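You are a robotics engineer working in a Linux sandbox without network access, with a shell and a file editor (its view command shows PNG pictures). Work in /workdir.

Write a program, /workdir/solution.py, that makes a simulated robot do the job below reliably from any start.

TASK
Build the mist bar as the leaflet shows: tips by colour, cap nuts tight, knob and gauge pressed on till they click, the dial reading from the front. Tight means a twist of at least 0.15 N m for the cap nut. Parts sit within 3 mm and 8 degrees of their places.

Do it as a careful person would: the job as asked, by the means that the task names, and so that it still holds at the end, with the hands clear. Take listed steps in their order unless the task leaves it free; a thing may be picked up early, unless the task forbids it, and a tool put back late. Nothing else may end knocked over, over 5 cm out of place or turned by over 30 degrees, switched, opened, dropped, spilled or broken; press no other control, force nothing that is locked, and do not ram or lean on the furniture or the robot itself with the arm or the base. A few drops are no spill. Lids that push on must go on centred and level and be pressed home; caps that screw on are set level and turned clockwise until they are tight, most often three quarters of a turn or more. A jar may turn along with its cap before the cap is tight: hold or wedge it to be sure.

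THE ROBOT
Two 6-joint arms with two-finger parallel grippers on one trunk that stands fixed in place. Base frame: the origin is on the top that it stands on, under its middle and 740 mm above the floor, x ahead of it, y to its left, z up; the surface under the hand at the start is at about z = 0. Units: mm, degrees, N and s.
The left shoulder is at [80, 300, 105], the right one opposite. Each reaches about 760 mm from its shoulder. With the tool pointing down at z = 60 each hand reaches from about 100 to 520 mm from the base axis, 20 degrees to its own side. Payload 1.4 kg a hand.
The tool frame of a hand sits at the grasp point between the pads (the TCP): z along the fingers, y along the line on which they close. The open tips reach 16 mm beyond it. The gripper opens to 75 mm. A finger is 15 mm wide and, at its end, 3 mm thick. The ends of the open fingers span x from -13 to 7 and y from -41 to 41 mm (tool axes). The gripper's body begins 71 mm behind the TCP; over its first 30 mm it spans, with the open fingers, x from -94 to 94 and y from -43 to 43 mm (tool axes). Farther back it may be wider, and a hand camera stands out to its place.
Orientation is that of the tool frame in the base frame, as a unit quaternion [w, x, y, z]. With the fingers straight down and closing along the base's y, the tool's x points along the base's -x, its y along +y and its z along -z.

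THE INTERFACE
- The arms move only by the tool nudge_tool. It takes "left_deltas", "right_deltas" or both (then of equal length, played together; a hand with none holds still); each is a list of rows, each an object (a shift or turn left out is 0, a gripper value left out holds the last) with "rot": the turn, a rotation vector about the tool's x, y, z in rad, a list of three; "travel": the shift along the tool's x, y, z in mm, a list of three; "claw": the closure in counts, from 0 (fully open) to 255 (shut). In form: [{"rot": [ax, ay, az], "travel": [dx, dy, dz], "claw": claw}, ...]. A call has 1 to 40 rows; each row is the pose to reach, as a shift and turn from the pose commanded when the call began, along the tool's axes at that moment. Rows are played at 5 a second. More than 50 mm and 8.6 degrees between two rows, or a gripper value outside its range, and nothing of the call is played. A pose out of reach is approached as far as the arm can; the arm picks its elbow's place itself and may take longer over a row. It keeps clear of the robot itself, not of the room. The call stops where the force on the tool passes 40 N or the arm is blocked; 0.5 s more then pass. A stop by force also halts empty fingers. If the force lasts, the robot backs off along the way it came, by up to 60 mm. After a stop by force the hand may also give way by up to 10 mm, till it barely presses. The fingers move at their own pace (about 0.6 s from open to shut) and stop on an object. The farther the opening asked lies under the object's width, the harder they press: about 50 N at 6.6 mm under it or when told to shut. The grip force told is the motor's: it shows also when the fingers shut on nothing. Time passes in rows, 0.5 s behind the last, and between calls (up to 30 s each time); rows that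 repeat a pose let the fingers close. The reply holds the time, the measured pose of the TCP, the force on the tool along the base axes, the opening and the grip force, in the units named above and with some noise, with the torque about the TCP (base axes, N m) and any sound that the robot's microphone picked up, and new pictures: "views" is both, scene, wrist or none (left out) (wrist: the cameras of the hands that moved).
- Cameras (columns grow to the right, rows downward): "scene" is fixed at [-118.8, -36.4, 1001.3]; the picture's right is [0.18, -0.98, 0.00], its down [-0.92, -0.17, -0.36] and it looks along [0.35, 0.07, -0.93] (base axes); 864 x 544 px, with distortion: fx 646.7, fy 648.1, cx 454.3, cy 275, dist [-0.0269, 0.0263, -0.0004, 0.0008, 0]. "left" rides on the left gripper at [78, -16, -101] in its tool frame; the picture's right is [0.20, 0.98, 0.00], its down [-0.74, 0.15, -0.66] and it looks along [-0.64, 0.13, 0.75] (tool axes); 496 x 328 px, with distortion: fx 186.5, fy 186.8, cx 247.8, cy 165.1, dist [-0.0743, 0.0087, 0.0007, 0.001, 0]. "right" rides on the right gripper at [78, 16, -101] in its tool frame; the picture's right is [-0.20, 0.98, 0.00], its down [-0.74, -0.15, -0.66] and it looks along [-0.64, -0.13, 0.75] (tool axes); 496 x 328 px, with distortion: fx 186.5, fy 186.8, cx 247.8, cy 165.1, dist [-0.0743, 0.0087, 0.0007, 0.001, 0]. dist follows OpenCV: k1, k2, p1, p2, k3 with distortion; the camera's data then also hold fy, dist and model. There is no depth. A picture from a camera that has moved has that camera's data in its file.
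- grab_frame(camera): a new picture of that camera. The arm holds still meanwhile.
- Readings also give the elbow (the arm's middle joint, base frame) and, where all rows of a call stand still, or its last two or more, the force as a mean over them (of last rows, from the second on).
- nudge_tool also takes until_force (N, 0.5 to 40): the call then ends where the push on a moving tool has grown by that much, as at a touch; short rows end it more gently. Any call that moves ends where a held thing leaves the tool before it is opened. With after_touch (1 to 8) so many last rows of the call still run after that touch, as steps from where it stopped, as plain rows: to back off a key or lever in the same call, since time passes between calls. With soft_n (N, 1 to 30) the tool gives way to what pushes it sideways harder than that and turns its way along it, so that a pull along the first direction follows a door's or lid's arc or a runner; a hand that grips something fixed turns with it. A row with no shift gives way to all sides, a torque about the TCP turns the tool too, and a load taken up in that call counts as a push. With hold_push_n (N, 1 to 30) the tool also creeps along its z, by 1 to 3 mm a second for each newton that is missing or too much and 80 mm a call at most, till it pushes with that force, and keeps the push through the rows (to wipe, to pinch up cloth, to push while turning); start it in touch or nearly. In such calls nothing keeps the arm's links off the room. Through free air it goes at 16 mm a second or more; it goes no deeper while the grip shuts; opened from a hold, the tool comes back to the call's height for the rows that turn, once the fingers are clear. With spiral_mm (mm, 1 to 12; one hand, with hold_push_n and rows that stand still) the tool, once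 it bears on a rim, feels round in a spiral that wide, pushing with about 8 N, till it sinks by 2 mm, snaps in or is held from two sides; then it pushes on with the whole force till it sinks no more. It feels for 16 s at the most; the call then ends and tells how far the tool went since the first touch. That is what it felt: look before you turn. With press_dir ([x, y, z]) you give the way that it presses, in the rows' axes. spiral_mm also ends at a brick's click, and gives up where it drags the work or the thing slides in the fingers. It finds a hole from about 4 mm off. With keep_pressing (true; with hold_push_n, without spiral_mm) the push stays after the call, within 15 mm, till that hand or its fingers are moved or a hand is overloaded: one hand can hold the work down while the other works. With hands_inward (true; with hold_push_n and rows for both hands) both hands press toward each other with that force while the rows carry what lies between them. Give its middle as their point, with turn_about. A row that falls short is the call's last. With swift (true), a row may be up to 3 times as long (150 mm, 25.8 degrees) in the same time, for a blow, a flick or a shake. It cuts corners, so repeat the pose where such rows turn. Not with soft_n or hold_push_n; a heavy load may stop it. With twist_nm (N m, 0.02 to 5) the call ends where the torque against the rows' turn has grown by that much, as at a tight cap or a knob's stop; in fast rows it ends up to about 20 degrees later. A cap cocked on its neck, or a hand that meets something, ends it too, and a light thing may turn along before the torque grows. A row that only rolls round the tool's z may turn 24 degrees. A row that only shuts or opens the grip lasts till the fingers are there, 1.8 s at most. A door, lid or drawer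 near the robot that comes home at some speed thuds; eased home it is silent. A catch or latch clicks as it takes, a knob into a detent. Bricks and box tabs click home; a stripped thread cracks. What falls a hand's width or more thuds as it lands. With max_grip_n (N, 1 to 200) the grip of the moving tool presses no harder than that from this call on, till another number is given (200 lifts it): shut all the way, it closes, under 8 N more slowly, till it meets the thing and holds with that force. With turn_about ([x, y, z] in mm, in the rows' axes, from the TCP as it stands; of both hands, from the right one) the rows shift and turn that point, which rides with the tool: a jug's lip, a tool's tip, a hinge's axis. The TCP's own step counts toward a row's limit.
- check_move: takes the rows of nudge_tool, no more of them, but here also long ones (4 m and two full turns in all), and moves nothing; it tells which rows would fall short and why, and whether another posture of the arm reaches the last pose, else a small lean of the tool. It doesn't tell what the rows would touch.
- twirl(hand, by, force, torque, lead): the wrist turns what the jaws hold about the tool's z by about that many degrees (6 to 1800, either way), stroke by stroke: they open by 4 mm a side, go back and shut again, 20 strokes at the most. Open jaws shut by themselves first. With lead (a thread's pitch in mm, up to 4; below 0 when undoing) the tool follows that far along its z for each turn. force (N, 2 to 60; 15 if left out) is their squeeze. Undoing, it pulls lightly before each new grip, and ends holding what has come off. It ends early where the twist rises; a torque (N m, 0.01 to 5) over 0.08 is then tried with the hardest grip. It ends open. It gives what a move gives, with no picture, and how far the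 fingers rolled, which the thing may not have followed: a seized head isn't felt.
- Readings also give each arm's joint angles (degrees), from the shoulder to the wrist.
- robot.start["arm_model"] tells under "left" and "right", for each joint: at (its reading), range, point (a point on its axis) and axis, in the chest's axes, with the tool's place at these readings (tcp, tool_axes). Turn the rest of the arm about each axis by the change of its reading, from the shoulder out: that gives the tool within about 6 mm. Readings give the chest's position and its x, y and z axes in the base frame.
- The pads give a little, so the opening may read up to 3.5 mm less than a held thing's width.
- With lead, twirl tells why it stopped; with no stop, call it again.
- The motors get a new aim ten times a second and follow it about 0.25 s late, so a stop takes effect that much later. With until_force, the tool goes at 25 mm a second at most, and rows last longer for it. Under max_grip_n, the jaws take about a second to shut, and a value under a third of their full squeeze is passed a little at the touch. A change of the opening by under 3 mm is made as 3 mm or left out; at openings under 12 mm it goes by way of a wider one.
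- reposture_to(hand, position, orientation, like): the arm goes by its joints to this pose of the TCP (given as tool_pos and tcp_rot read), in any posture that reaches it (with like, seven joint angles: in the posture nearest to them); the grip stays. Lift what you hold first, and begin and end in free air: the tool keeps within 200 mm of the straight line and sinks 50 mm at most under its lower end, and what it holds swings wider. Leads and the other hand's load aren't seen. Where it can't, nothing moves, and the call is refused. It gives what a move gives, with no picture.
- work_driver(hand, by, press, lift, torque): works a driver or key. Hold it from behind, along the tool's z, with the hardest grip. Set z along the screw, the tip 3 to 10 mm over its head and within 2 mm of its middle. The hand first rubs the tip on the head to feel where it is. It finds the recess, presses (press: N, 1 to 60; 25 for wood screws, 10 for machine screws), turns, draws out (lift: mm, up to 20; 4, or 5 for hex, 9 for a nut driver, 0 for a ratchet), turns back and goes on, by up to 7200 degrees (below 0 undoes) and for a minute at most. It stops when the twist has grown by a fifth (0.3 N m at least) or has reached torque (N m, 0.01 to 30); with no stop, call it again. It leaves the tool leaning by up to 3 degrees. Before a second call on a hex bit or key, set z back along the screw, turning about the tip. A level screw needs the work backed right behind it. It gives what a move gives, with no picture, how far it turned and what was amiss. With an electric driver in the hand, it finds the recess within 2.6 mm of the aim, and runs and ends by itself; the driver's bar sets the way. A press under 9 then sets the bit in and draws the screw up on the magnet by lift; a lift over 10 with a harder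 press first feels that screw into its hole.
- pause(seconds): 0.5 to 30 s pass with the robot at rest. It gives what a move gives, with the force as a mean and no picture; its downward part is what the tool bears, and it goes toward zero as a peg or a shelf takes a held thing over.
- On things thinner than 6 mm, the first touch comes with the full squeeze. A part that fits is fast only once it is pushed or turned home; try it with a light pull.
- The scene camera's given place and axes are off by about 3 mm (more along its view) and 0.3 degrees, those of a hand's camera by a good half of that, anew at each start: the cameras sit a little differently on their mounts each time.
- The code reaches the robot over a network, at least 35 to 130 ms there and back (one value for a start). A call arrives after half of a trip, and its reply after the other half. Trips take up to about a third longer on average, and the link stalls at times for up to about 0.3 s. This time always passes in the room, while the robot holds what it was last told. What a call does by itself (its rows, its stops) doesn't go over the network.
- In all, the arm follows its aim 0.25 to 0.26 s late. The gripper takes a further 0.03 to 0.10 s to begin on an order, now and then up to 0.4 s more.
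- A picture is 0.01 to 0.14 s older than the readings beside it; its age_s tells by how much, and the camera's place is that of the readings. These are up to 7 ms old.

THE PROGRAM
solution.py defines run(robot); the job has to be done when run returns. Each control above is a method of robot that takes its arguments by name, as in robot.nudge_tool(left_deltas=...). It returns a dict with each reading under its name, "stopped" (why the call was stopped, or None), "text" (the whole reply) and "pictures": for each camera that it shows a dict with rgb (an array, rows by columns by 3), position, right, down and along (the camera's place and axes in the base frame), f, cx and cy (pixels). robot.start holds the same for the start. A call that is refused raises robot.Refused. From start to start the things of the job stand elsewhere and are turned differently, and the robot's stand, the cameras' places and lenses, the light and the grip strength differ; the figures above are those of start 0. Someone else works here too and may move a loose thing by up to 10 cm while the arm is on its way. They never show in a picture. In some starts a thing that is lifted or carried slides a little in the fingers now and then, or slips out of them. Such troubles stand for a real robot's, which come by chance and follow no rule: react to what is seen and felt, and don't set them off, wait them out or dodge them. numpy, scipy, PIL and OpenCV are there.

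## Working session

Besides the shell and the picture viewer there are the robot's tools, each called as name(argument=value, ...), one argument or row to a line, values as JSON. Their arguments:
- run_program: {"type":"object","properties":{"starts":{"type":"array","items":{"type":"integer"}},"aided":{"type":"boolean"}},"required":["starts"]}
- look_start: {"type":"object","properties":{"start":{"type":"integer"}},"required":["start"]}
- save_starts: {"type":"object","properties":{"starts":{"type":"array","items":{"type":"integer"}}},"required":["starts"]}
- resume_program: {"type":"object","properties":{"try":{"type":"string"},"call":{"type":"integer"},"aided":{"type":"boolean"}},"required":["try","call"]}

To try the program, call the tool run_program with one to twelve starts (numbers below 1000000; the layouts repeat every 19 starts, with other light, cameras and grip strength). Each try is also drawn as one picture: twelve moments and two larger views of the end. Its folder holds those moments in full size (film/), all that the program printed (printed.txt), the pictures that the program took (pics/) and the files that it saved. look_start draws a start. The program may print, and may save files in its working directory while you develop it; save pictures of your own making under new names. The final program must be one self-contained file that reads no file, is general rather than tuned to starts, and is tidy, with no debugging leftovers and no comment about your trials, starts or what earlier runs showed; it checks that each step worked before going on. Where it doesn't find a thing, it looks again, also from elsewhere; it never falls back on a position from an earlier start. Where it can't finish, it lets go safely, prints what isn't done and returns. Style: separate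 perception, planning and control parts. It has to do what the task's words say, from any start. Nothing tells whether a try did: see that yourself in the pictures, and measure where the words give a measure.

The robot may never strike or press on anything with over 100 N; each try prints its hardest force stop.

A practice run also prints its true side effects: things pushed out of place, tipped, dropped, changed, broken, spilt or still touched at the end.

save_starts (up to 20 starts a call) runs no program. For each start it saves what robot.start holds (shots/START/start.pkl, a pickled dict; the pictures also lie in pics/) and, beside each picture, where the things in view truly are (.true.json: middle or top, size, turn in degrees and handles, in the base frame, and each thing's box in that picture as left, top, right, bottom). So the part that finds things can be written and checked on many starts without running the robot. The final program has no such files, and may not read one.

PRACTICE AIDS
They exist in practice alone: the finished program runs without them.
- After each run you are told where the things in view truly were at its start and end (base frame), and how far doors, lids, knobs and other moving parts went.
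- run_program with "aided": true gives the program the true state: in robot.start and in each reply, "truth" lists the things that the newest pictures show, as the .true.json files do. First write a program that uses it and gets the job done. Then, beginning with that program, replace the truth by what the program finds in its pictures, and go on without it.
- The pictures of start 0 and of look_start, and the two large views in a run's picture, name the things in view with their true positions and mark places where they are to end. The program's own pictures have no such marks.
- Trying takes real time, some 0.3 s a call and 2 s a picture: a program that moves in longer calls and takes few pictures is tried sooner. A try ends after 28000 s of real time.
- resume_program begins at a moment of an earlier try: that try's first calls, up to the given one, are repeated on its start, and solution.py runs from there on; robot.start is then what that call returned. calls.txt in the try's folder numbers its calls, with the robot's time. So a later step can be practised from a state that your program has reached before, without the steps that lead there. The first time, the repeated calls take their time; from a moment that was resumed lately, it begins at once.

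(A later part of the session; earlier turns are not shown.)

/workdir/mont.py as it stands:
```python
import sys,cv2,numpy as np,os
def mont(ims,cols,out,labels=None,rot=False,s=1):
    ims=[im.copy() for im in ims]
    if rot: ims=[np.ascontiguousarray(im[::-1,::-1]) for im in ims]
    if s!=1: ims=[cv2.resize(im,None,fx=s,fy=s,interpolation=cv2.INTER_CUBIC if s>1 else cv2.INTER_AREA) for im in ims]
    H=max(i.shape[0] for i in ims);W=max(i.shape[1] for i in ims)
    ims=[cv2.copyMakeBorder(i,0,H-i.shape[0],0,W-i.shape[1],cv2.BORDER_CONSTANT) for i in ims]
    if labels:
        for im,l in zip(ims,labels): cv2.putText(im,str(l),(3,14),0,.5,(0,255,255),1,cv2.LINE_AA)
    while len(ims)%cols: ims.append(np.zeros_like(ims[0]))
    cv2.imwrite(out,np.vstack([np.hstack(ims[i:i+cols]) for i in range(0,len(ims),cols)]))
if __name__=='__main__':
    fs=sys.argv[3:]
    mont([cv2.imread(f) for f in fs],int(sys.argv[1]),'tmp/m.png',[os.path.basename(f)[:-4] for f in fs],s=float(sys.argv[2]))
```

```bash
cd /workdir; cat src/h*; cat src/i*; cat src/j*; cat devkit.py; cat dev_solution.py
```

```text
# =============================================================================
# Control: looking around, taking parts and putting them in
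# =============================================================================

# Where the left hand looks from, as x, y, z, yaw and tilt; the right hand mirrors them.
INNER_VIEWS = [(260, 300, 135, 0, 0), (230, 120, 135, 0, 0), (200, 150, 135, -100, 0), (200, 0, 130, -90, 0),
               (260, -10, 125, 35, 8)]
OUTER_VIEWS = [(320, 0, 120, -30, 10), (340, 110, 130, 0, 0), (340, 190, 130, -85, -8), (330, 330, 135, 15, 0),
               (320, 480, 130, 10, 10), (240, 490, 135, 70, 0), (170, 420, 125, 100, 0)]
VIEW_CHANGES = [(0, 0, 0, 0, 0), (-45, 35, -10, 30, 0), (30, -35, 0, -30, 10), (-70, -20, -10, -40, -10)]
PARKED = 230, 360, 140, 20, 0


def view_pose(hand, x, y, z, yaw, tilt):
    side = np.sign(hand.arm.base[1])
    return pose((x, side * y, z), pointing(side * rad(yaw), rad(tilt)))


class Worker:
    """Moves the two hands over the table, one at a time."""

    def __init__(self, robot):
        self.hands = [Hand(robot, side) for side in ("left", "right")]
        self.scene = Scene([hand.arm for hand in self.hands])
        self.planner = Planner(self.scene, [hand.arm for hand in self.hands])
        self.busy, self.view_changes = None, itertools.cycle(VIEW_CHANGES)

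    def hand_of(self, arm):
        return next(hand for hand in self.hands if hand.arm is arm)

    def travel(self, hand, tool, held=(), **options):
        """Takes the hand over the things on the table to above a pose, after parking the other hand."""
        other = next(each for each in self.hands if each is not hand)
        if self.busy is other:
            self.travel(other, view_pose(other, *PARKED))
        self.busy = hand
        if above(hand.tool, held)[2, 3] > hand.tool[2, 3] + 6:
            hand.glide(above(hand.tool, held), 100)
        solids = self.scene.solids() + arm_solids(other.arm, other.joints, other.opening)
        end = hand.arm.solve(above(tool, held))
        path = route(hand.arm, hand.joints, end, solids)
        hand.follow(path + hand.aim_for(end) - end, 200, **options)

    def views(self, hand, tools, opening=0):
        """Pictures from those of some tool poses that have room."""
        pictures = []
        for tool in tools:
            reached = hand.arm.tool(hand.arm.solve(tool))
            if room_around(hand.arm, reached[None], (0,), self.scene.solids())[0] > 15:
                self.travel(hand, tool, opening=opening, look=True)
                pictures.append(hand.look())
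        return pictures

    def survey(self):
        """Looks over the whole table, calibrates the arms and finds the things. Tells whether the bar was found."""
        scene, pictures = self.scene, [hand.look() for hand in self.hands]
        for hand in self.hands:
            tools = [view_pose(hand, *view) for view in INNER_VIEWS]
            pictures += self.views(hand, tools[:1], 75) + self.views(hand, tools[1:2], 20) + self.views(hand, tools[2:])
        if scene.calibrate(pictures):
            scene.leaflet = find_leaflet(top_view(pictures, 3, scene.robot_solids + scene.bar.solids()))
        for hand, order in zip(self.hands[::-1], (1, -1)):
            tools = [view_pose(hand, *view) for view in OUTER_VIEWS[::order]]
            pictures += self.views(hand, [tool for tool in tools if scene.bar is None or scene.on_table(tool[:3, 3], 50)])
        if not scene.calibrate(pictures):
            return False
        scene.find_fixtures(pictures)
        scene.find_parts(pictures)
        scene.refine_calibration(pictures)
        return True

    def look_again(self):
        """Forgets where the loose parts were and finds them anew, each time from other places."""
        scene, pictures = self.scene, []
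        change = next(self.view_changes)
        for hand in sorted(self.hands, key=lambda hand: hand is not self.busy):
            tools = [view_pose(hand, *(view + change)) for view in np.array(INNER_VIEWS + OUTER_VIEWS)]
            pictures += self.views(hand, [tool for tool in tools if scene.on_table(tool[:3, 3], 50)])
        scene.loose = []
        scene.find_fixtures(pictures)
        scene.find_parts(pictures)

    def park(self):
        if self.busy:
            self.travel(self.busy, view_pose(self.busy, *PARKED))


# =============================================================================
# Control: taking a part and putting it in its place
# =============================================================================

class Handler:
    """Carries out one move of one part."""

    HOVER = 2.5          # height over a rim from which the part is aimed
    PROBE = 5.0          # how far the aim goes under a rim; the soft arm turns that into about 3 N
    CAUGHT = 2.5         # depth under the rim that shows that the part has found its way in

    def __init__(self, worker, move):
        self.worker, self.scene, self.move = worker, worker.scene, move
        self.hand, self.kind, self.hold = worker.hand_of(move.arm), move.part.kind, None
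        self.fastened = False

    def track(self, tool, reach=6):
        """The grasp, following the part to where the hand's camera shows it."""
        part = self.move.part
        seen = located(part, [self.hand.look()], self.scene.solids(without=part), reach)
        if seen.score < FAIR_SCORE:
            raise Trouble(f"the {self.kind.name} is not where it was")
        tool, part.pose = seen.pose @ inverse(part.pose) @ tool, seen.pose
        return tool

    def feel_floor(self, tool):
        """The grasp, corrected in height by touching what the part rests on, if the fingertips come that near to it."""
        hand, part = self.hand, self.move.part
        gap = apply(tool, FINGERTIP)[:, 2].min() - self.scene.floor_at(part.middle)
        room = room_around(hand.arm, raised(tool, 1 - gap)[None], (self.move.opening,), self.scene.solids(without=part))[0]
        if gap > 10 or room < 0.5:
            return tool
        hand.glide(raised(tool, 3 - gap), 40)
        hand.inch(hand.tool[:3, 3], (tool[2, 3] - gap - 7 - hand.tool[2, 3]) * Z_AXIS, SHOULDER, 4)
        error = np.clip(apply(hand.tool, FINGERTIP)[:, 2].min() - self.scene.floor_at(part.middle), -4, 4)
        trace('  floor', round(gap, 1), 'err %.1f' % error, hand.reply[hand.side + '_force'])  #DEV
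        part.pose = raised(part.pose, error)
        return raised(tool, error)

    def take(self):
        hand, part, grip = self.hand, self.move.part, self.kind.grip
        self.worker.travel(hand, self.move.grasp, opening=self.move.opening, look=True)
        tool = self.track(self.move.grasp)
        hand.glide(raised(tool, 22), 100, look=True)
        tool = self.feel_floor(self.track(tool))
        for attempt in range(6):
            miss = tool[:3, 3] - hand.tool[:3, 3]
            if attempt and norm(miss[:2]) < 1.2 and abs(miss[2]) < 0.7:
                break
            if norm(miss) > 4:
                hand.glide(tool, look=True)
            else:
                hand.inch(hand.tool[:3, 3], miss, SHOULDER + WRIST, look=True)
            tool = self.track(tool, 4)
        trace('  take tries', attempt, 'miss', miss)  #DEV
        hand.close(grip.force)
        if abs(hand.opening - grip.width + 1) > 3.5:
            hand.open(self.move.opening)
            raise Trouble(f"the fingers did not close on the {self.kind.name}")
        self.hold = Hold(hand.look(), located(part, [hand.look()], self.scene.solids(without=part), 4))
        trace('  closed %.1f' % hand.opening, 'mid', apply(self.hold.grip, self.kind.shape.middle), truth(self.kind, part.middle))  #DEV
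        self.scene.loose.remove(part)
        keep('hold', kind=KINDS.index(self.kind), side=hand.side, errors=hand.arm.errors, part=part.pose, grip=self.hold.grip, bar=self.scene.bar.pose, stacks=[[(KINDS.index(p.kind), p.pose) for p in s] for s in self.scene.stacks])  #DEV
        hand.glide(raised(hand.tool, 30), 60, look=True)
        frame = self.held_pose()
        if part.keyed:
            self.hold.grip = self.hold.grip @ flat_pose(0, 0, needle_turn([(hand.look(), frame)]))

    def carry(self, goal):
        """Brings the part to a little above a pose."""
        self.worker.travel(self.hand, self.tool_for(goal), [self.hold.corners()], look=True)
        self.held_pose()
        self.hand.glide(raised(self.tool_for(goal), 10), 80, look=True)

    def put_down(self, goal):
        """Sets the part on the table."""
        hand = self.hand
        self.carry(goal)
        self.held_pose()
        hand.glide(raised(self.tool_for(goal), 3), 40)
        hand.inch(hand.tool[:3, 3], (self.tool_for(goal)[2, 3] - 5 - hand.tool[2, 3]) * Z_AXIS, SHOULDER, 4)
        point = apply(hand.tool @ self.hold.grip, self.kind.shape.middle)
        self.let_go()
        part = self.scene.examine(self.kind, point, [hand.look()])
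        trace('  put down', round(part.score, 2), part.axis, truth(self.kind, part.middle))  #DEV
        if part.score < FAIR_SCORE:
            raise Trouble(f"the {self.kind.name} did not stay where it was put")
        self.scene.add_loose(part, [hand.look()])

    def held_pose(self):
        """The part's pose in the newest picture."""
        hand = self.hand
        frame = self.hold.seen_in(hand.look(), self.scene.solids()) if hand.opening > self.kind.grip.width / 3 else None
        keep('seen', grip=self.hold.grip, frame=frame)  #DEV
        if frame is None:
            raise Trouble(f"the {self.kind.name} has slipped out of the fingers")
        return frame

    def tool_for(self, goal):
        """The tool's pose, near the planned one, that brings the part as it is held now to a pose."""
        rotation = self.move.release[:3, :3]
        rotation = turn_onto(rotation @ self.hold.grip[:3, 2], goal[:3, 2]) @ rotation
        if self.move.part.keyed:
            rotation = goal[:3, :3] @ self.hold.grip[:3, :3].T
        return pose(goal[:3, 3] - rotation @ self.hold.grip[:3, 3], rotation)

    def miss(self, port):
        """The part's foot, and the way from there to the middle of the rim, as the newest picture shows them."""
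        frame = self.held_pose()
        mouth = self.scene.mouth(self.hand.look(), port, [(self.kind.shape, frame)])
        self.shown = frame, mouth  #DEV
        return frame[:3, 3], mouth + self.kind.fit.entry * Z_AXIS - frame[:3, 3]

    def level_axes(self):
        """Level directions along and across the camera's line of sight."""
        across = unit(self.hand.tool[:3, 1] * (1, 1, 0))
        return np.array([np.cross(across, Z_AXIS), across])

    def touch_down(self, port, aside, tolerance=0.45):
        """Aims at the rim's middle, or `aside` it, and lowers the part till it rests. Tells how deep it has come."""
        hand = self.hand
        for attempt in range(8):
            foot, miss = self.miss(port)
            falling = hand.slopes(foot)[SHOULDER[0]]
            across = (miss + aside @ self.level_axes() - falling * miss[2] / falling[2]) * (1, 1, 0)
            hovering = abs(miss[2] + self.HOVER) < 1.2
            if hovering and norm(across) < tolerance * (1 + attempt / 6) or attempt == 7:
                break
            if hovering and norm(across) < 2.5:
                hand.inch(foot, across, WRIST, look=True)
            else:
                hand.inch(foot, across + (miss[2] + self.HOVER) * Z_AXIS, SHOULDER + WRIST, look=True)
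        trace('   hover', attempt, local(hand, miss), 'lean %.0f' % deg(angle_between(self.shown[0][:3, 2], Z_AXIS)), truth(self.kind, apply(self.shown[0], self.kind.shape.middle) - self.shown[1] + self.scene.port(port)[:3, 3] * (1, 1, 0), hand))  #DEV
        hand.inch(foot, (miss[2] - self.PROBE - 2 * (not self.hold.height_known)) * Z_AXIS, SHOULDER, 3, look=True)
        return self.miss(port)[1][2]

    def back_off(self, port):
        """Lifts the part off the rim on which it stands, after noting how high it sits in the fingers."""
        foot, miss = self.miss(port)
        self.hold.stands_at(self.hand.look(), self.held_pose(), foot[2] + miss[2])
        trace('   rim z %.1f' % miss[2], 'then', local(self.hand, self.miss(port)[1]), truth(self.kind, apply(self.shown[0], self.kind.shape.middle) - self.shown[1] + self.scene.port(port)[:3, 3] * (1, 1, 0), self.hand))  #DEV
        self.hand.inch(foot, self.HOVER * Z_AXIS, SHOULDER, look=True)

    def engage(self, port):
        """Gets the part started in or on its place."""
        hand = self.hand
        self.carry(raised(self.scene.port(port), self.kind.fit.entry - PORT_TOP))
        hand.glide(shifted(hand.tool, self.miss(port)[1] + 5 * Z_AXIS), 40, look=True)
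        search = HoleSearch()
        for _ in range(20):
            if not self.hold.height_known:
                self.touch_down(port, np.array([0, 4.0]), 1.0)
                self.back_off(port)
            depth = self.touch_down(port, search.next_place())
            if 0.7 < depth < self.CAUGHT + 1:
                hand.wiggle(look=True)
                depth = self.miss(port)[1][2]
            trace('  peck', local(hand, self.miss(port)[1]), hand.reply[hand.side + '_force'], shot(self, port))  #DEV
            if depth > self.CAUGHT:
                return
            search.rule_out(self.level_axes() @ -self.miss(port)[1])
            if depth < 0.7:
                self.back_off(port)
            else:
                hand.inch(hand.tool[:3, 3], (depth + self.HOVER) * Z_AXIS, SHOULDER, look=True)
        raise Trouble(f"the {self.kind.name} does not go in")

    def sink(self, port):
        """Lowers the engaged part as far as the fingers allow."""
        hand, fit = self.hand, self.kind.fit
        for attempt in range(3):
            short = fit.entry - fit.release - self.miss(port)[1][2]
            if short < 1:
                break
            hand.glide(raised(hand.tool, -short - 2), 15, look=True)
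            if attempt:
                hand.wiggle(look=True)
        trace('  sunk', attempt, local(hand, self.miss(port)[1]), 'tips %.1f' % apply(hand.tool, FINGERTIP)[:, 2].min(), truth(self.kind, apply(self.shown[0], self.kind.shape.middle), hand))  #DEV

    def snap_home(self, port):
        """Presses the engaged part till it clicks."""
        self.hand.glide(raised(self.hand.tool, self.miss(port)[1][2] + self.kind.fit.seat - self.kind.fit.entry), 15)
        for force in (5, 10, 15, 19, 23, 27, 30):
            if self.hand.press(force):
                trace('  snapped', force)  #DEV
                return
        raise Trouble(f"the {self.kind.name} does not click")

    def screw_on(self, port):
        """Lowers the cap nut over the tip and turns it, stroke by stroke, till it is tight."""
        hand, fit = self.hand, self.kind.fit
        self.carry(raised(self.scene.port(port), 70 - PORT_TOP))
        for height in (28, 12, 3):
            hand.glide(shifted(hand.tool, self.miss(port)[1] + height * Z_AXIS), 40, look=True)
        foot, miss = self.miss(port)
        axis = pose(foot + miss + (fit.release - fit.entry) * Z_AXIS)
        start = inverse(axis) @ shifted(hand.tool, axis[:3, 3] - foot)
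        stroke = hand.arm.solve(np.array([axis @ flat_pose(0, 0, angle) @ start for angle in STROKE]))
        pushing = stroke + [hand.arm.lead_for(joints, -2 * Z_AXIS) for joints in stroke]
        hand.follow(pushing[:1], 15)
        self.fastened = True
        for number in range(20):
            try:
                hand.follow(pushing, twist_nm=0.2, look=number < 2)
                if number < 2: trace('  depth', local(hand, self.miss(port)[1]))  #DEV
            except Stopped as stop:
                trace('  TIGHT', number, stop, stop.twist, truth(self.kind, axis[:3, 3] + 12 * Z_AXIS, hand))  #DEV
                if stop.twist > 0.25:
                    return
            trace('  stroke', number, hand.tool[:3, 3], yt(hand.tool), hand.reply[hand.side + '_force'], hand.reply[hand.side + '_ft_torque'], truth(self.kind, axis[:3, 3] + 12 * Z_AXIS, hand), yaw_of(self.kind, axis[:3, 3]), heard(hand))  #DEV
            hand.ease()
            hand.open(self.kind.grip.width + 9)
            hand.follow(stroke[::-1])
            hand.hold(2, opening=0, max_grip_n=45)
        raise Trouble("the cap nut does not get tight")

    def install(self, port):
        """Puts the part in or on a port in the way that its kind takes."""
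        if self.kind is NUT:
            self.screw_on(port)
        else:
            self.engage(port)
            (self.snap_home if self.kind in (KNOB, GAUGE) else self.sink)(port)
        self.let_go()

    def give_up(self):
        """Frees the hand after a trouble: what it still holds goes back onto the table."""
        hand = self.hand
        hand.ease()
        if self.hold and not self.fastened and hand.opening > self.kind.grip.width / 3:
            for spot in self.worker.planner.free_spots(self.move.part, [hand.arm], 1):
                self.move.release = hand.arm.tool(hand.arm.solve(pose(spot + 20 * Z_AXIS, hand.tool[:3, :3])))
                return self.put_down(flat_pose(*spot[:2], 0))
        self.let_go()

    def let_go(self):
        self.hand.ease()
        self.hand.open(self.kind.grip.width + 8)
        self.hand.glide(raised(self.hand.tool, 24), 60, look=True)
        self.hold = None


# =============================================================================
# The job
# =============================================================================

MOVES_PER_STEP = 6


def leaflet_steps(patch_colours):
    """The steps in the leaflet's order, each a kind of part and its port."""
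    tips = [TIPS[colour] for colour in patch_colours]
    nozzles = [step for kinds in ([STRAINER] * 3, [SEAL] * 3, tips, [NUT] * 3) for step in zip(kinds, NOZZLE_PORTS)]
    return nozzles + [(SPOOL, VALVE_PORT), (KNOB, VALVE_PORT), (GAUGE, GAUGE_PORT)]


def is_home(worker, hand, kind, port):
    """Looks whether a part sits home on its port. One that sits too high there is noted as loose."""
    scene = worker.scene
    part = scene.seen_on(port, kind, hand.look())
    trace('  home?', part and round(part.pose[2, 3] - kind.fit.seat, 1), truth(kind, apply(scene.seat_of(kind, port), kind.shape.middle), hand), yaw_of(kind, scene.port(port)[:3, 3]))  #DEV
    snap(hand, [(kind.shape, scene.seat_of(kind, port))], scene.port(port)[:3, 3] + (0, 0, 10), 'home')  #DEV
    return part is not None


def do_step(worker, kind, port):
    """Brings one part to its port, finding it anew after any trouble. Tells whether that worked."""
    scene = worker.scene
    seat = scene.seat_of(kind, port)
    for _ in range(MOVES_PER_STEP):
        move = worker.planner.next_move(kind, seat)
        if move is None:
            trace('no move', kind.name, [(p.middle, p.axis) for p in scene.loose if p.kind is kind])  #DEV
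            worker.look_again()
            continue
        handler = Handler(worker, move)
        trace(kind.name, port, handler.hand.side, yt(move.grasp), yt(move.release), 'cost %.1f' % move.cost, move.part.middle, '->', move.goal[:3, 3], 'call', calls())  #DEV
        try:
            handler.take()
            if flat_distance(move.goal[:3, 3], seat[:3, 3]) > 1:
                handler.put_down(move.goal)
                continue
            handler.install(port)
        except Trouble as trouble:
            print(trouble)
            trace('TROUBLE', trouble, calls())  #DEV
            worker.planner.failures.append(move)
            with contextlib.suppress(Trouble):
                handler.give_up()
        if is_home(worker, handler.hand, kind, port):
            scene.stacks[port].append(Part(kind, seat))
            return True
        worker.look_again()
    return False


def run(robot):
    worker = Worker(robot)
    if not worker.survey():
        print("Not done: the bar was not found.")
        return
    blocked = set()
    for kind, port in leaflet_steps(worker.scene.patch_colours):
        if port in blocked or not do_step(worker, kind, port):
            blocked.add(port)
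            print(f"Not done: the {kind.name} on port {port + 1} from the left.")
    worker.park()
"""development only: recording wrapper, replay helpers, drawing"""
import pickle,os,time,glob
import numpy as np,cv2
import mist
from mist import *
from mont import mont
np.set_printoptions(precision=2,suppress=True,linewidth=190)
class Rec:
    def __init__(s,robot): s.r=robot;s.start=robot.start;s.log=[];s.Refused=robot.Refused;s.f=open('rgb.bin','wb');s.note('start',{},robot.start)
    def note(s,name,k,o):
        o=dict(o)
        if o.get('pictures'):
            o['pictures']={c:dict(v) for c,v in o['pictures'].items()}
            for v in o['pictures'].values():
                a=np.ascontiguousarray(v['rgb']);v['rgb']=(s.f.tell(),a.shape);s.f.write(a.tobytes())
        s.log.append((name,k,o))
    def __getattr__(s,name):
        def f(**k):
            if len(s.log)>Dev.cap: raise SystemError('too many calls')
            o=getattr(s.r,name)(**k);s.note(name,{a:b for a,b in k.items() if 'deltas' not in a}|{'hand':k.get('hand') or ('left' if 'left_deltas' in k else 'right')},o);return o
        return f
    def save(s,name='log.pkl'): s.f.close();pickle.dump(s.log,open(name,'wb'))
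    def truth(s): return merged_truth(s.log)
def load(path):
    log=pickle.load(open(path,'rb'));b=os.path.dirname(path)+'/rgb.bin'
    if os.path.exists(b):
        m=np.memmap(b,'u1','r')
        for n,k,o in log:
            for v in (o.get('pictures') or {}).values():
                at,sh=v['rgb'];v['rgb']=np.asarray(m[at:at+int(np.prod(sh))]).reshape(sh)
    return log
NAME={'green strainer':STRAINER,'black seal':SEAL,'cap nut':NUT,'brass valve spool':SPOOL,'orange valve knob':KNOB,'pressure gauge':GAUGE,**{c+' spray tip':TIPS[c] for c in TIPS}}
def merged_truth(log):
    T=[]
    for n,k,o in log:
        for t in o.get('truth') or []:
            T=[u for u in T if not(u['name']==t['name'] and (norm(np.array(u['centre'])-t['centre'])<8 or t['name'] not in('green strainer','black seal','cap nut')))]+[t]
    return T
class Fake:
    def __init__(s,start): s.start=start
def replay(path):
    log=load(path);hands={h:Hand(Fake(log[0][2]),h) for h in('left','right')};pics=[]
    for h in hands.values(): h.picture.side=h.side;h.picture.call=0;pics.append(h.picture)
    for i,(n,k,o) in enumerate(log[1:],1):
        if 'left_tool_pos' in o:
            h=hands[k['hand']];h.take_in(o)
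            if h.picture: h.picture.side=h.side;h.picture.call=i;pics.append(h.picture)
    return log,hands,pics
def draw(p,items,s=3,around=None,size=40,flip=True):
    im=cv2.resize(np.clip(p.rgb[...,::-1]*(125/p.table_colour[1]),0,255).astype('u1'),None,fx=s,fy=s,interpolation=cv2.INTER_CUBIC)
    for solid,T in items:
        if not p.lens.shows(p.pixels(apply(T,solid.middle)),-30): continue
        for u in outline_of(p,solid,T,[]).pixels: cv2.circle(im,tuple(int(v) for v in np.round(((u+.5)*s-.5)*8)),4,(255,0,255),-1,cv2.LINE_AA,3)
    if around is not None:
        c=p.pixels(around).round().astype(int).clip(size,[495-size,327-size]);im=im[(c[1]-size)*s:(c[1]+size)*s,(c[0]-size)*s:(c[0]+size)*s]
    return im[::-1,::-1] if flip else im
def rim_fit(items):
    """items: (picture, shape, frame, others); prints dr,dz per rim"""
    from collections import defaultdict
    A=defaultdict(list)
    for p,sh,F,oth in items:
        o=outline_of(p,sh,F,oth)
        if len(o.pixels)<8: continue
        off,w=edge_offsets(p,o.pixels,o.normals,2.0)
        rr=norm(o.points[:,:2],axis=1);rad_=np.c_[unit(o.points[:,:2]),0*rr]
        jr=((p.pixels(apply(F,o.points+.01*rad_))-o.pixels)*o.normals).sum(1)/.01
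        jz=((p.pixels(apply(F,o.points+.01*Z_AXIS))-o.pixels)*o.normals).sum(1)/.01
        for i in range(len(rr)):
            m=np.flatnonzero((abs(sh.profile[:,0]-rr[i])<1e-3)&(abs(sh.profile[:,1]-o.points[i,2])<1e-3))
            if len(m): A['rim',*map(float,sh.profile[m[0]])].append((jr[i],jz[i],off[i],w[i]))
            else: A['side',float(round(rr[i])),0].append((jr[i],0,off[i],w[i]))
    for k,a in sorted(A.items()):
        a=np.array(a);x=np.zeros(2)
        for _ in range(10):
            w=a[:,3]/(1+((a[:,2]-a[:,:2]@x)/.5)**2);N=a[:,:2].T@(w[:,None]*a[:,:2])+.01*np.eye(2);x=np.linalg.solve(N,a[:,:2].T@(w*a[:,2]))
        if len(a)>20: print('   ',k,'n',len(a),'w%.2f'%a[:,3].mean(),'dr,dz',x)
def cached_scene(k):
    d=pickle.load(open(f'/workdir/tmp/scene{k}.pkl','rb'));hands={h:Hand(Fake(d['start']),h) for h in('left','right')}
    for s,h in hands.items(): h.arm.errors=d['errors'][s];h.arm.side=s
    sc=Scene([h.arm for h in hands.values()])
    sc.bar=Fixture([(b,pose()) for b in BAR_BLOCKS]+list(zip(PORT_SHAPES,map(pose,PORT_PLACES))),d['bar']);sc.leaflet=Fixture([(LEAFLET_BLOCK,pose())],d['leaf'])
    sc.boards=[Fixture(BOARD_BLOCKS+BOARD_LAYOUTS[i].pegs,p,BOARD_LAYOUTS[i]) for p,i in d['boards']];sc.loose=[Part(KINDS[i],p,1.5) for i,p in d['parts']];sc.bare_table=d['bare'];sc.patch_colours=TIP_COLOURS
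    return hands,sc
def yt(T):
    yaw=heading_of(np.cross(T[:3,1],Z_AXIS));z=T[:3,2]
    return '%d/%d'%(round(deg(yaw)),round(deg(np.arctan2(z[:2]@(np.cos(yaw),np.sin(yaw)),-z[2]))))
def truth_of(r,kind,near):
    T=[t for t in (r.log[-1][2].get('truth') or []) if NAME.get(t['name']) is kind]
    if not T: return None
    t=min(T,key=lambda t:norm(np.array(t['centre'])-near));return t
def tstr(r,kind,near):
    t=truth_of(r,kind,near)
    return 'T?' if t is None or norm(np.array(t['centre'])-near)>40 else 'T%s t%d z%s'%(np.round(np.array(t['centre'])-near,1).tolist(),t['tilt'],t['foot_top_z'])

AIMS=[]
def log_aims():
    old=Hand.play
    def play(s,path,*a,**k):
        before=s.joints.copy();ok=old(s,path,*a,**k);r=s.reply
        AIMS.append(dict(side=s.side,before=before,aim=np.array(path[-1]),q=s.joints.copy(),F=r[s.side+'_force'],M=r.get(s.side+'_mean force'),T=r[s.side+'_ft_torque'],ok=ok,k=list(k),t=r['time_s'],n=len(path)))
        return ok
    Hand.play=play

class Replay:
    Refused=RuntimeError
    def __init__(s,path): s.log=load(path);s.start=s.log[0][2];s.i=0
    def __getattr__(s,name):
        def f(**k):
            s.i+=1;assert s.log[s.i][0]==name,(s.i,name,s.log[s.i][0]);return s.log[s.i][2]
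        return f
def calibrated(path,n=27):
    log,hands,pics=replay(path);sv=[p for p in pics if p.call<n]
    sc=Scene([h.arm for h in hands.values()]);sc.calibrate(sv);sc.find_fixtures(sv);sc.find_parts(sv);sc.refine_calibration(sv)
    return log,hands,{p.call:p for p in pics},sc

class Dev: r=None;log=None;shots=[];cap=1300;notes=[]
def trace(*a): print(*[x for x in a if x is not None],file=Dev.log,flush=True)
def local(hand,v):
    y=unit(hand.tool[:3,1]*(1,1,0));x=np.cross(y,Z_AXIS);return '(%.1f %.1f %.1f)'%(v@x,v@y,v[2])
def truth(kind,near,hand=None):
    t=truth_of(Dev.r,kind,near)
    if t is None or norm(np.array(t['centre'])-near)>40: return 'T?'
    d=np.array(t['centre'])-near
    return 'T%s t%d z%d-%d'%(local(hand,d-(1.3,.3,0)) if hand else '(%.1f %.1f %.1f)'%tuple(d),t['tilt'],*t['foot_top_z'])
def snap(hand,items,c,tag):
    im=np.ascontiguousarray(draw(hand.look(),items,4,c,36));cv2.putText(im,tag,(3,18),0,.7,(0,255,255),1,cv2.LINE_AA);Dev.shots.append(im)
def shot(h,port): snap(h.hand,[(h.kind.shape,h.shown[0])],h.shown[0][:3,3],h.kind.name[:6]+' %d'%len(Dev.r.log))
def keep(tag,**k): Dev.notes.append(pickle.loads(pickle.dumps(dict(tag=tag,call=len(Dev.r.log)-1,**k))))
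def calls(): return len(Dev.r.log)
def yaw_of(kind,near):
    t=truth_of(Dev.r,kind,near);return t and 'yaw %d'%t['yaw']
def heard(hand): return hand.reply['text'].partition('heard:')[2].split('\n')[0]
def begin(robot):
    Dev.r=Rec(robot);Dev.log=open('log.txt','w')
    for f in(trace,local,truth,shot,snap,yt,calls,yaw_of,heard,keep): setattr(mist,f.__name__,f)
    return Dev.r
def end():
    Dev.r.save();pickle.dump(Dev.notes,open('notes.pkl','wb'))
    if Dev.shots: mont(Dev.shots,10,'shots.png',s=.5)

def holds(run):
    """each hold of a run: dict with kind, note, and the list of (picture, note, truth)"""
    log=load(f'/workdir/runs/{run}/log.pkl');notes=pickle.load(open(f'/workdir/runs/{run}/notes.pkl','rb'));out=[]
    def pic(h,i):
        while not (log[i][2].get('pictures') or {}).get(h.side): i-=1
        h.take_in(log[i][2]);h.picture.call=i;return h.picture
    for n in notes:
        if n['tag']=='hold':
            h=Hand(Fake(log[0][2]),n['side']);h.arm.errors=n['errors'];kind=KINDS[n['kind']]
            sc=Scene([h.arm]);sc.bar=Fixture([(b,pose()) for b in BAR_BLOCKS]+list(zip(PORT_SHAPES,map(pose,PORT_PLACES))),n['bar'])
            sc.stacks=[[Part(KINDS[k],p) for k,p in s] for s in n['stacks']]
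            out.append(dict(run=run,kind=kind,note=n,scene=sc,hand=h,seq=[],log=log))
        elif n['tag']!='seen': continue
        p=pic(h,n['call'])
        if out[-1]['seq'] and out[-1]['seq'][-1][0].call==p.call: continue
        c=apply(p.tool@n['grip'],kind.shape.middle)
        T=[t for t in log[p.call][2].get('truth') or [] if NAME.get(t['name']) is kind and norm(np.array(t['centre'])-c)<40]
        out[-1]['seq'].append((p,n,min(T,key=lambda t:norm(np.array(t['centre'])-c)) if T else None))
    return out
import sys
sys.path.insert(0,'/workdir')
import devkit,mist
def run(robot):
    r=devkit.begin(robot)
    try: mist.run(r)
    finally: devkit.end()
```

```bash
cd /workdir; ls runs | tail -30; cat runs/024_start3/log.txt | cut -c1-190 | head -150
```

```text
009_start9
010_start10
010_start11
010_start12
010_start13
010_start14
010_start15
010_start16
010_start17
010_start18
011_start2
012_start2
013_start2
014_start2
015_start2
016_start2
017_start2
018_start2
019_start2
020_start2
021_start0
022_start0
023_start0
024_start0
024_start1
024_start2
024_start3
024_start4
024_start5
025_start0
strainer 1 right 60/0 60/0 cost 1.1 [126.88 -39.2   17.4 ] -> [376.48 -99.89  26.  ] call 24
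  take tries 1 miss [ 0.84  0.17 -0.2 ]
  closed 16.0 mid [-0.36 -0.69 16.51] T(-0.3 -1.1 0.6) t1 z0-36
   hover 3 (-0.1 -4.5 -2.5) lean 1 T(-1.2 0.8 2.1) t1 z52-88
   rim z 1.8 then (0.9 -5.0 0.0) T(-0.9 1.3 0.6) t1 z48-84
   hover 2 (0.0 0.0 -2.3) lean 1 T(-0.8 0.4 0.3) t1 z50-86
  peck (0.4 -0.1 3.9) [-1.2, -0.4, 0.0]
  sunk 1 (0.6 -0.2 15.6) tips 49.4 T(-0.6 0.2 1.3) t1 z32-69
   seen_on [(0, 0.65, 0.83, np.float64(-1.7)), (4, 0.63, 0.79, np.float64(-5.9)), (9, 0.32, 0.65, np.float64(-5.9)), (15, 0.09, 0.41, np.float64(-4.6))]
  home? -1.7 T(-0.7 0.5 0.6) t0 z26-62 yaw 82
strainer 2 right 45/0 30/0 cost 1.2 [138.43 104.4   17.4 ] -> [ 376.57 -159.89   26.  ] call 46
  take tries 2 miss [0.49 0.29 0.21]
  closed 16.1 mid [ 0.28 -0.37 17.22] T(0.3 -0.4 1.6) t2 z1-37
   hover 1 (-0.6 -3.1 -1.5) lean 1 T(-3.2 0.6 3.1) t4 z51-88
   rim z 2.8 then (1.7 -3.4 0.0) T(-0.9 0.3 0.6) t4 z47-85
   hover 3 (-0.5 -0.1 -2.1) lean 1 T(-1.2 0.1 0.5) t3 z50-87
  peck (0.0 0.9 4.5) [-4.9, -3.1, -1.6]
  sunk 1 (0.3 0.8 15.4) tips 49.3 T(-0.9 0.2 1.1) t3 z32-69
   seen_on [(0, 0.56, 0.84, np.float64(-1.6)), (4, 0.61, 0.79, np.float64(-5.9)), (9, 0.22, 0.68, np.float64(-6.0)), (15, -0.03, 0.4, np.float64(-5.6))]
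  home? -1.9 T(-1.0 0.1 0.6) t0 z26-62 yaw 68
strainer 3 right 0/0 15/0 cost 1.9 [131.66 147.45  17.4 ] -> [ 376.65 -219.89   26.  ] call 68
  take tries 3 miss [0.51 0.14 0.6 ]
  closed 16.0 mid [-0.14 -0.4  17.31] T(0.6 -0.6 0.6) t1 z0-37
   hover 3 (-1.4 -4.7 -3.2) lean 1 T(-3.1 -0.0 2.4) t3 z53-90
   rim z 2.3 then (1.0 -4.7 0.0) T(-0.9 -0.1 0.6) t3 z48-84
   hover 4 (-0.1 -0.2 -1.9) lean 1 T(-0.8 -0.4 0.7) t1 z50-86
  peck (-0.6 0.4 5.7) [0.7, -0.9, -0.2]
  sunk 1 (0.0 0.4 15.7) tips 49.9 T(-0.4 -1.2 0.1) t1 z32-69
   seen_on [(0, 0.6, 0.86, np.float64(-0.3)), (4, 0.61, 0.82, np.float64(-5.0)), (9, 0.21, 0.7, np.float64(-5.4)), (15, -0.04, 0.47, np.float64(-6.8))]
  home? -0.3 T(-1.0 -0.1 0.6) t0 z26-62 yaw 16
seal 1 right 75/0 60/0 cost 1.0 [228.5   71.15  13.85] -> [376.48 -99.89  53.  ] call 95
  floor 8.2 err 2.0 [-0.1, -2.5, 3.6]
  take tries 2 miss [-0.5  -1.08  0.08]
  closed 16.2 mid [ 0.5  -0.31 15.27] T(2.4 0.3 -1.8) t2 z12-17
   hover 2 (-0.8 -4.4 -2.2) lean 2 T(-0.1 1.6 -0.1) t0 z64-68
   rim z -0.5 then (-0.4 -5.6 0.0) T(-0.5 -0.1 0.2) t0 z62-66
   hover 1 (-0.7 -0.1 -3.4) lean 1 T(-0.6 0.8 -0.3) t2 z65-70
  peck (0.5 -0.6 7.1) [4.7, 2.8, 1.3]
  sunk 0 (0.5 -0.6 7.1) tips 57.7 T(-0.1 1.3 0.0) t4 z54-60
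   seen_on [(0, 0.73, 0.51, np.float64(-1.6)), (4, 0.6, 0.5, np.float64(-4.5)), (9, 0.42, 0.46, np.float64(-5.2)), (15, 0.09, 0.04, np.float64(-5.9))]
  home? -1.6 T(-1.6 -0.0 0.1) t0 z53-57 yaw -117
seal 2 right 105/0 30/0 cost 1.2 [218.12  16.98  13.85] -> [ 376.57 -159.89   53.  ] call 118
  floor 8.2 err 2.4 [-0.1, -1.8, 3.7]
  take tries 2 miss [0.2  0.09 0.41]
  closed 15.3 mid [-0.71 -0.51 13.32] T(1.0 1.1 -2.2) t0 z12-16
   hover 1 (-0.3 -4.4 -3.2) lean 2 T(-0.2 -0.4 -1.1) t1 z64-68
   rim z -1.1 then (-0.7 -4.6 0.0) T(-0.6 -0.5 0.2) t1 z62-66
   hover 4 (-0.6 -0.4 -2.7) lean 1 T(-1.6 -0.3 0.5) t1 z65-69
  peck (0.7 0.3 4.1) [-1.2, -1.1, -0.6]
  sunk 1 (1.1 0.3 8.7) tips 54.6 T(-0.4 0.3 -0.3) t1 z53-58
   seen_on [(0, 0.7, 0.51, np.float64(-1.6)), (4, 0.62, 0.44, np.float64(-5.6)), (9, 0.35, 0.38, np.float64(-6.8)), (15, -0.02, 0.04, np.float64(-4.3))]
  home? -1.6 T(-1.8 0.6 0.1) t0 z53-57 yaw -173
seal 3 right 45/10 15/10 cost 2.0 [238.85 125.22  13.85] -> [ 376.65 -219.89   53.  ] call 143
  floor 8.2 err 2.0 [-1.6, -2.8, 3.6]
  take tries 1 miss [-0.15 -1.09  0.4 ]
  closed 16.0 mid [ 1.8  -0.37 14.37] T(0.7 0.8 -1.8) t0 z12-16
   hover 3 (0.8 -4.4 -2.8) lean 1 T(-0.2 -0.4 -0.6) t1 z64-68
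   rim z -0.9 then (0.9 -4.9 0.0) T(-0.8 0.3 0.2) t1 z62-66
   hover 4 (-0.4 0.1 -3.2) lean 1 T(-1.5 -0.1 -0.0) t1 z65-69
  peck (0.4 -0.6 5.5) [2.6, -1.3, 2.3]
  sunk 1 (-0.1 -0.3 8.7) tips 54.7 T(-0.9 -1.0 0.0) t3 z53-58
   seen_on [(0, 0.6, 0.38, np.float64(-1.5)), (4, 0.43, 0.4, np.float64(-0.3)), (9, 0.38, 0.37, np.float64(-4.7)), (15, 0.08, 0.1, np.float64(-3.8))]
  home? -1.5 T(-1.0 -0.1 0.1) t0 z53-57 yaw -129
red tip 1 right -15/0 90/0 cost 5.0 [ 281.52 -473.16   12.9 ] -> [376.48 -99.89  57.  ] call 170
  floor 7.0 err 2.6 [-0.8, -0.3, 5.7]
  take tries 5 miss [ 0.55  0.2  -0.33]
  closed 10.1 mid [-0.87  0.25 11.4 ] T(1.5 -1.0 -2.5) t0 z4-22
   hover 3 (1.1 -4.3 -1.9) lean 31 T(1.3 0.6 6.4) t1 z69-87
   rim z 0.3 then (-1.9 -4.9 -0.0) T(1.2 1.0 4.1) t2 z62-81
   hover 2 (-0.5 0.4 -2.8) lean 56 T(0.5 1.2 4.2) t2 z64-83
  peck (-0.3 0.4 -0.5) [-1.4, 0.5, 1.7]
   rim z -0.5 then (-0.5 0.5 -0.0) T(0.4 1.3 4.0) t3 z62-81
   hover 4 (0.4 -0.4 -1.5) lean 56 T(0.4 1.3 4.5) t3 z63-82
  peck (0.0 -1.0 -0.1) [-3.1, -2.5, 0.5]
   rim z -0.1 then (-0.1 -1.0 -0.0) T(0.9 1.8 3.9) t3 z62-81
   hover 2 (0.9 -0.0 -1.5) lean 56 T(0.9 1.7 4.4) t4 z64-83
  peck (0.8 -0.3 0.2) [-1.5, -0.8, 2.4]
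   rim z 0.2 then (0.9 -0.3 -0.0) T(0.8 1.4 3.9) t4 z62-81
   hover 4 (-1.7 0.1 -2.1) lean 37 T(0.2 1.6 4.7) t3 z67-86
  peck (0.8 -0.2 2.2) [-2.5, -1.1, 0.3]
   hover 2 (-0.5 -4.6 -3.0) lean 36 T(0.3 2.1 4.8) t3 z67-86
   rim z 2.3 then (1.1 -5.6 -0.0) T(1.9 1.2 1.8) t3 z62-81
   hover 2 (-2.0 0.4 -3.6) lean 30 T(2.1 0.9 4.6) t3 z69-88
  peck (-2.1 -0.6 4.4) [0.5, 0.8, 1.3]
  sunk 0 (-2.1 -0.6 4.4) tips 67.1 T(1.7 1.8 5.0) t3 z61-80
   seen_on [(0, 0.59, 0.94, np.float64(-0.1)), (4, 0.56, 0.89, np.float64(-4.8)), (9, 0.36, 0.76, np.float64(-6.8)), (15, 0.13, 0.47, np.float64(-4.1))]
  home? -0.1 T(0.6 0.8 0.1) t0 z57-75 yaw 9
yellow tip 2 right 75/0 30/0 cost 5.0 [ 293.8  -363.86   12.9 ] -> [ 376.57 -159.89   57.  ] call 222
  floor 7.0 err 2.3 [-0.2, -0.8, 7.8]
  take tries 2 miss [-0.45 -0.7  -0.7 ]
  closed 9.9 mid [-0.37 -0.12 13.18] T(0.7 1.6 -1.2) t0 z5-23
   hover 2 (-0.3 -4.0 -2.7) lean 28 T(0.1 1.4 6.5) t1 z70-88
   rim z 5.2 then (4.4 -5.6 0.0) T(2.4 -0.1 1.1) t2 z62-81
   hover 4 (0.1 0.4 -2.5) lean 29 T(3.1 -0.5 1.8) t1 z65-83
  peck (-0.1 -0.9 5.2) [-4.1, -2.9, -1.1]
  sunk 0 (-0.1 -0.9 5.2) tips 65.2 T(3.9 -0.5 1.0) t1 z57-75
   seen_on [(0, 0.62, 0.86, np.float64(-0.2)), (4, 0.61, 0.86, np.float64(-3.7)), (9, 0.4, 0.73, np.float64(-8.1)), (15, 0.13, 0.51, np.float64(-4.0))]
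  home? -0.2 T(-1.0 0.1 0.1) t0 z57-75 yaw -149
blue tip 3 right -30/0 15/0 cost 4.5 [ 287.73 -418.36   12.9 ] -> [ 376.65 -219.89   57.  ] call 247
  floor 7.0 err 2.3 [-1.7, 1.3, 5.6]
  take tries 1 miss [-0.22  0.5  -0.02]
  closed 9.9 mid [-0.79 -0.29 14.62] T(1.5 -1.2 -1.2) t0 z5-23
   hover 2 (-0.4 -4.9 -1.9) lean 20 T(-0.9 1.0 5.7) t2 z69-87
   rim z 4.1 then (3.1 -5.5 -0.0) T(1.6 0.7 1.6) t2 z63-81
   hover 3 (-0.0 -0.1 -2.0) lean 21 T(1.2 -0.1 1.7) t1 z65-83
  peck (0.4 0.1 5.4) [-0.5, 0.0, -0.8]
  sunk 0 (0.4 0.1 5.4) tips 65.5 T(2.3 0.5 1.1) t1 z57-76
   seen_on [(0, 0.6, 0.92, np.float64(-1.4)), (4, 0.58, 0.93, np.float64(-4.9)), (9, 0.25, 0.76, np.float64(-7.9)), (15, 0.03, 0.52, np.float64(-4.4))]
  home? -1.4 T(-2.0 0.1 0.1) t0 z57-75 yaw -52
cap nut 1 right 60/0 75/0 cost 0.2 [240.29 -65.4   12.35] -> [376.48 -99.89  37.5 ] call 270
  take tries 3 miss [ 0.26 -0.43  0.4 ]
  closed 30.7 mid [ 0.94 -0.31 15.76] T(1.2 0.0 0.6) t0 z0-25
  depth (-1.1 0.2 6.5)
  stroke 0 [377.48 -99.25  69.4 ] -14/0 [1.7, 0.7, 1.7] [0.09, -0.06, 0.03] T(-0.3 -1.6 1.7) t0 z43-68 yaw -36 
  depth (-0.9 -0.1 7.4)
  stroke 1 [376.88 -99.07  67.47] -14/0 [3.1, 0.7, 3.1] [-0.19, 0.13, 0.02] T(-0.3 -1.6 1.7) t0 z42-67 yaw -123 
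  stroke 2 [376.58 -99.18  66.95] -14/0 [3.1, -0.3, 1.6] [0.34, 0.11, 0.01] T(-0.3 -1.6 1.7) t0 z42-67 yaw 149 
  stroke 3 [376.1  -99.38  66.34] -14/-1 [1.8, -0.4, 2.2] [0.4, -0.21, 0.02] T(-0.3 -1.6 0.7) t0 z42-67 yaw 60 
  stroke 4 [376.98 -99.27  66.16] -14/0 [2.0, 0.4, 1.4] [0.01, 0.07, 0.08] T(-0.3 -1.6 0.7) t0 z41-66 yaw -29 
  stroke 5 [376.78 -99.67  66.75] -15/0 [-0.3, -1.4, -0.1] [0.05, -0.07, 0.03] T(-0.3 -1.6 -0.3) t0 z41-66 yaw -118 
  stroke 6 [376.58 -99.47  67.27] -14/0 [6.2, 2.8, 4.5] [-0.12, 0.26, 0.08] T(-0.3 -1.6 -0.3) t0 z41-66 yaw 152 
  stroke 7 [376.88 -99.57  67.18] -14/0 [1.4, 1.1, 2.2] [0.02, -0.16, 0.04] T(-0.3 -1.6 -0.3) t0 z40-65 yaw 62 
  stroke 8 [376.19 -99.07  67.05] -14/0 [7.1, 1.5, 4.4] [0.14, 0.21, 0.1] T(-0.3 -1.6 -1.3) t0 z40-65 yaw -27 
  stroke 9 [376.4  -98.86  66.06] -14/0 [1.1, 0.4, 1.2] [0.34, -0.16, 0.02] T(-0.3 -1.6 -1.3) t0 z39-64 yaw -117 
  stroke 10 [376.4  -99.06  67.06] -14/0 [3.9, 1.3, 4.3] [0.26, -0.13, 0.05] T(-0.3 -1.6 -1.3) t0 z39-64 yaw 154 
  stroke 11 [376.38 -99.37  66.96] -14/0 [8.0, 3.6, 3.7] [-0.27, 0.3, 0.07] T(-0.3 -1.6 -2.3) t0 z39-64 yaw 64 
  STOP stopped in row 12 (right hand): the torque grew by the amount asked; the commanded pose is now the measured one 2.720523346324829 [] 346
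  TIGHT 12 the right hand was stopped: stopped in row 12 (right hand): the torque grew by the amount asked; the commanded pose is now the measured one -0.01 T(-0.8 -1.4 -2.3) t0 z38-63
  stroke 12 [375.94 -99.32  66.82] 7/0 [0.3, 1.1, 0.1] [-0.42, 0.14, 0.1] T(-0.8 -1.4 -2.3) t0 z38-63 yaw -5 
  STOP stopped in row 3 (right hand): the torque grew by the amount asked; the commanded pose is now the measured one 2.7899799462049377 [] 352
  TIGHT 13 the right hand was stopped: stopped in row 3 (right hand): the torque grew by the amount asked; the commanded pose is now the measured one -0.08 T(-1.6 0.1 -2.3) t0 z38-63
  stroke 13 [376.78 -99.18  67.38] 69/0 [-1.1, -0.5, 0.0] [0.04, -0.32, -0.03] T(-1.6 0.1 -2.3) t0 z38-63 yaw -7 
  STOP stopped in row 4 (right hand): the torque grew by the amount asked; the commanded pose is now the measured one 2.625600505399388 [] 359
  TIGHT 14 the right hand was stopped: stopped in row 4 (right hand): the torque grew by the amount asked; the commanded pose is now the measured one -0.1 T(-1.6 0.0 -2.3) t0 z38-63
  stroke 14 [377.57 -99.02  66.73] 67/0 [-2.3, 0.4, -0.3] [-0.1, -0.07, -0.03] T(-1.6 0.0 -2.3) t0 z38-63 yaw -9 
  STOP stopped in row 4 (right hand): the torque grew by the amount asked; the commanded pose is now the measured one 2.9346060215278915 [] 366
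  TIGHT 15 the right hand was stopped: stopped in row 4 (right hand): the torque grew by the amount asked; the commanded pose is now the measured one -0.06 T(-1.6 -0.0 -2.3) t0 z38-63
  stroke 15 [377.14 -98.13  67.25] 66/0 [0.4, 0.4, 0.5] [-0.03, -0.16, 0.03] T(-1.6 -0.0 -2.3) t0 z38-63 yaw -9 
  STOP stopped in row 3 (right hand): the torque grew by the amount asked; the commanded pose is now the measured one 3.1748260131954926 [] 373
  TIGHT 16 the right hand was stopped: stopped in row 3 (right hand): the torque grew by the amount asked; the commanded pose is now the measured one -0.07 T(-1.6 0.2 -2.3) t0 z38-63
  stroke 16 [376.54 -99.48  67.71] 73/-1 [-0.8, -0.1, 0.7] [0.0, 0.24, -0.06] T(-1.6 0.2 -2.3) t0 z38-63 yaw -8 
  STOP stopped in row 3 (right hand): the torque grew by the amount asked; the commanded pose is now the measured one 2.3647616664564524 [] 380
  TIGHT 17 the right hand was stopped: stopped in row 3 (right hand): the torque grew by the amount asked; the commanded pose is now the measured one -0.07 T(-1.6 0.2 -2.3) t0 z38-63
  stroke 17 [376.62 -99.3   66.91] 72/0 [-0.4, -0.3, 0.3] [0.03, -0.26, -0.02] T(-1.6 0.2 -2.3) t0 z38-63 yaw -7 
  STOP stopped in row 3 (right hand): the torque grew by the amount asked; the commanded pose is now the measured one 2.9157551648459767 [] 387
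  TIGHT 18 the right hand was stopped: stopped in row 3 (right hand): the torque grew by the amount asked; the commanded pose is now the measured one -0.06 T(-1.6 0.1 -2.3) t0 z38-63
  stroke 18 [376.68 -98.99  67.37] 68/0 [0.0, -1.1, 1.2] [-0.03, -0.39, -0.02] T(-1.6 0.1 -2.3) t0 z38-63 yaw -8 
  STOP stopped in row 3 (right hand): the torque grew by the amount asked; the commanded pose is now the measured one 3.8777432068895594 [] 394
  TIGHT 19 the right hand was stopped: stopped in row 3 (right hand): the torque grew by the amount asked; the commanded pose is now the measured one -0.07 T(-1.6 0.0 -2.3) t0 z38-63
  stroke 19 [376.96 -98.11  68.26] 68/0 [0.9, -0.3, 0.4] [-0.03, 0.28, -0.02] T(-1.6 0.0 -2.3) t0 z38-63 yaw -8 
```

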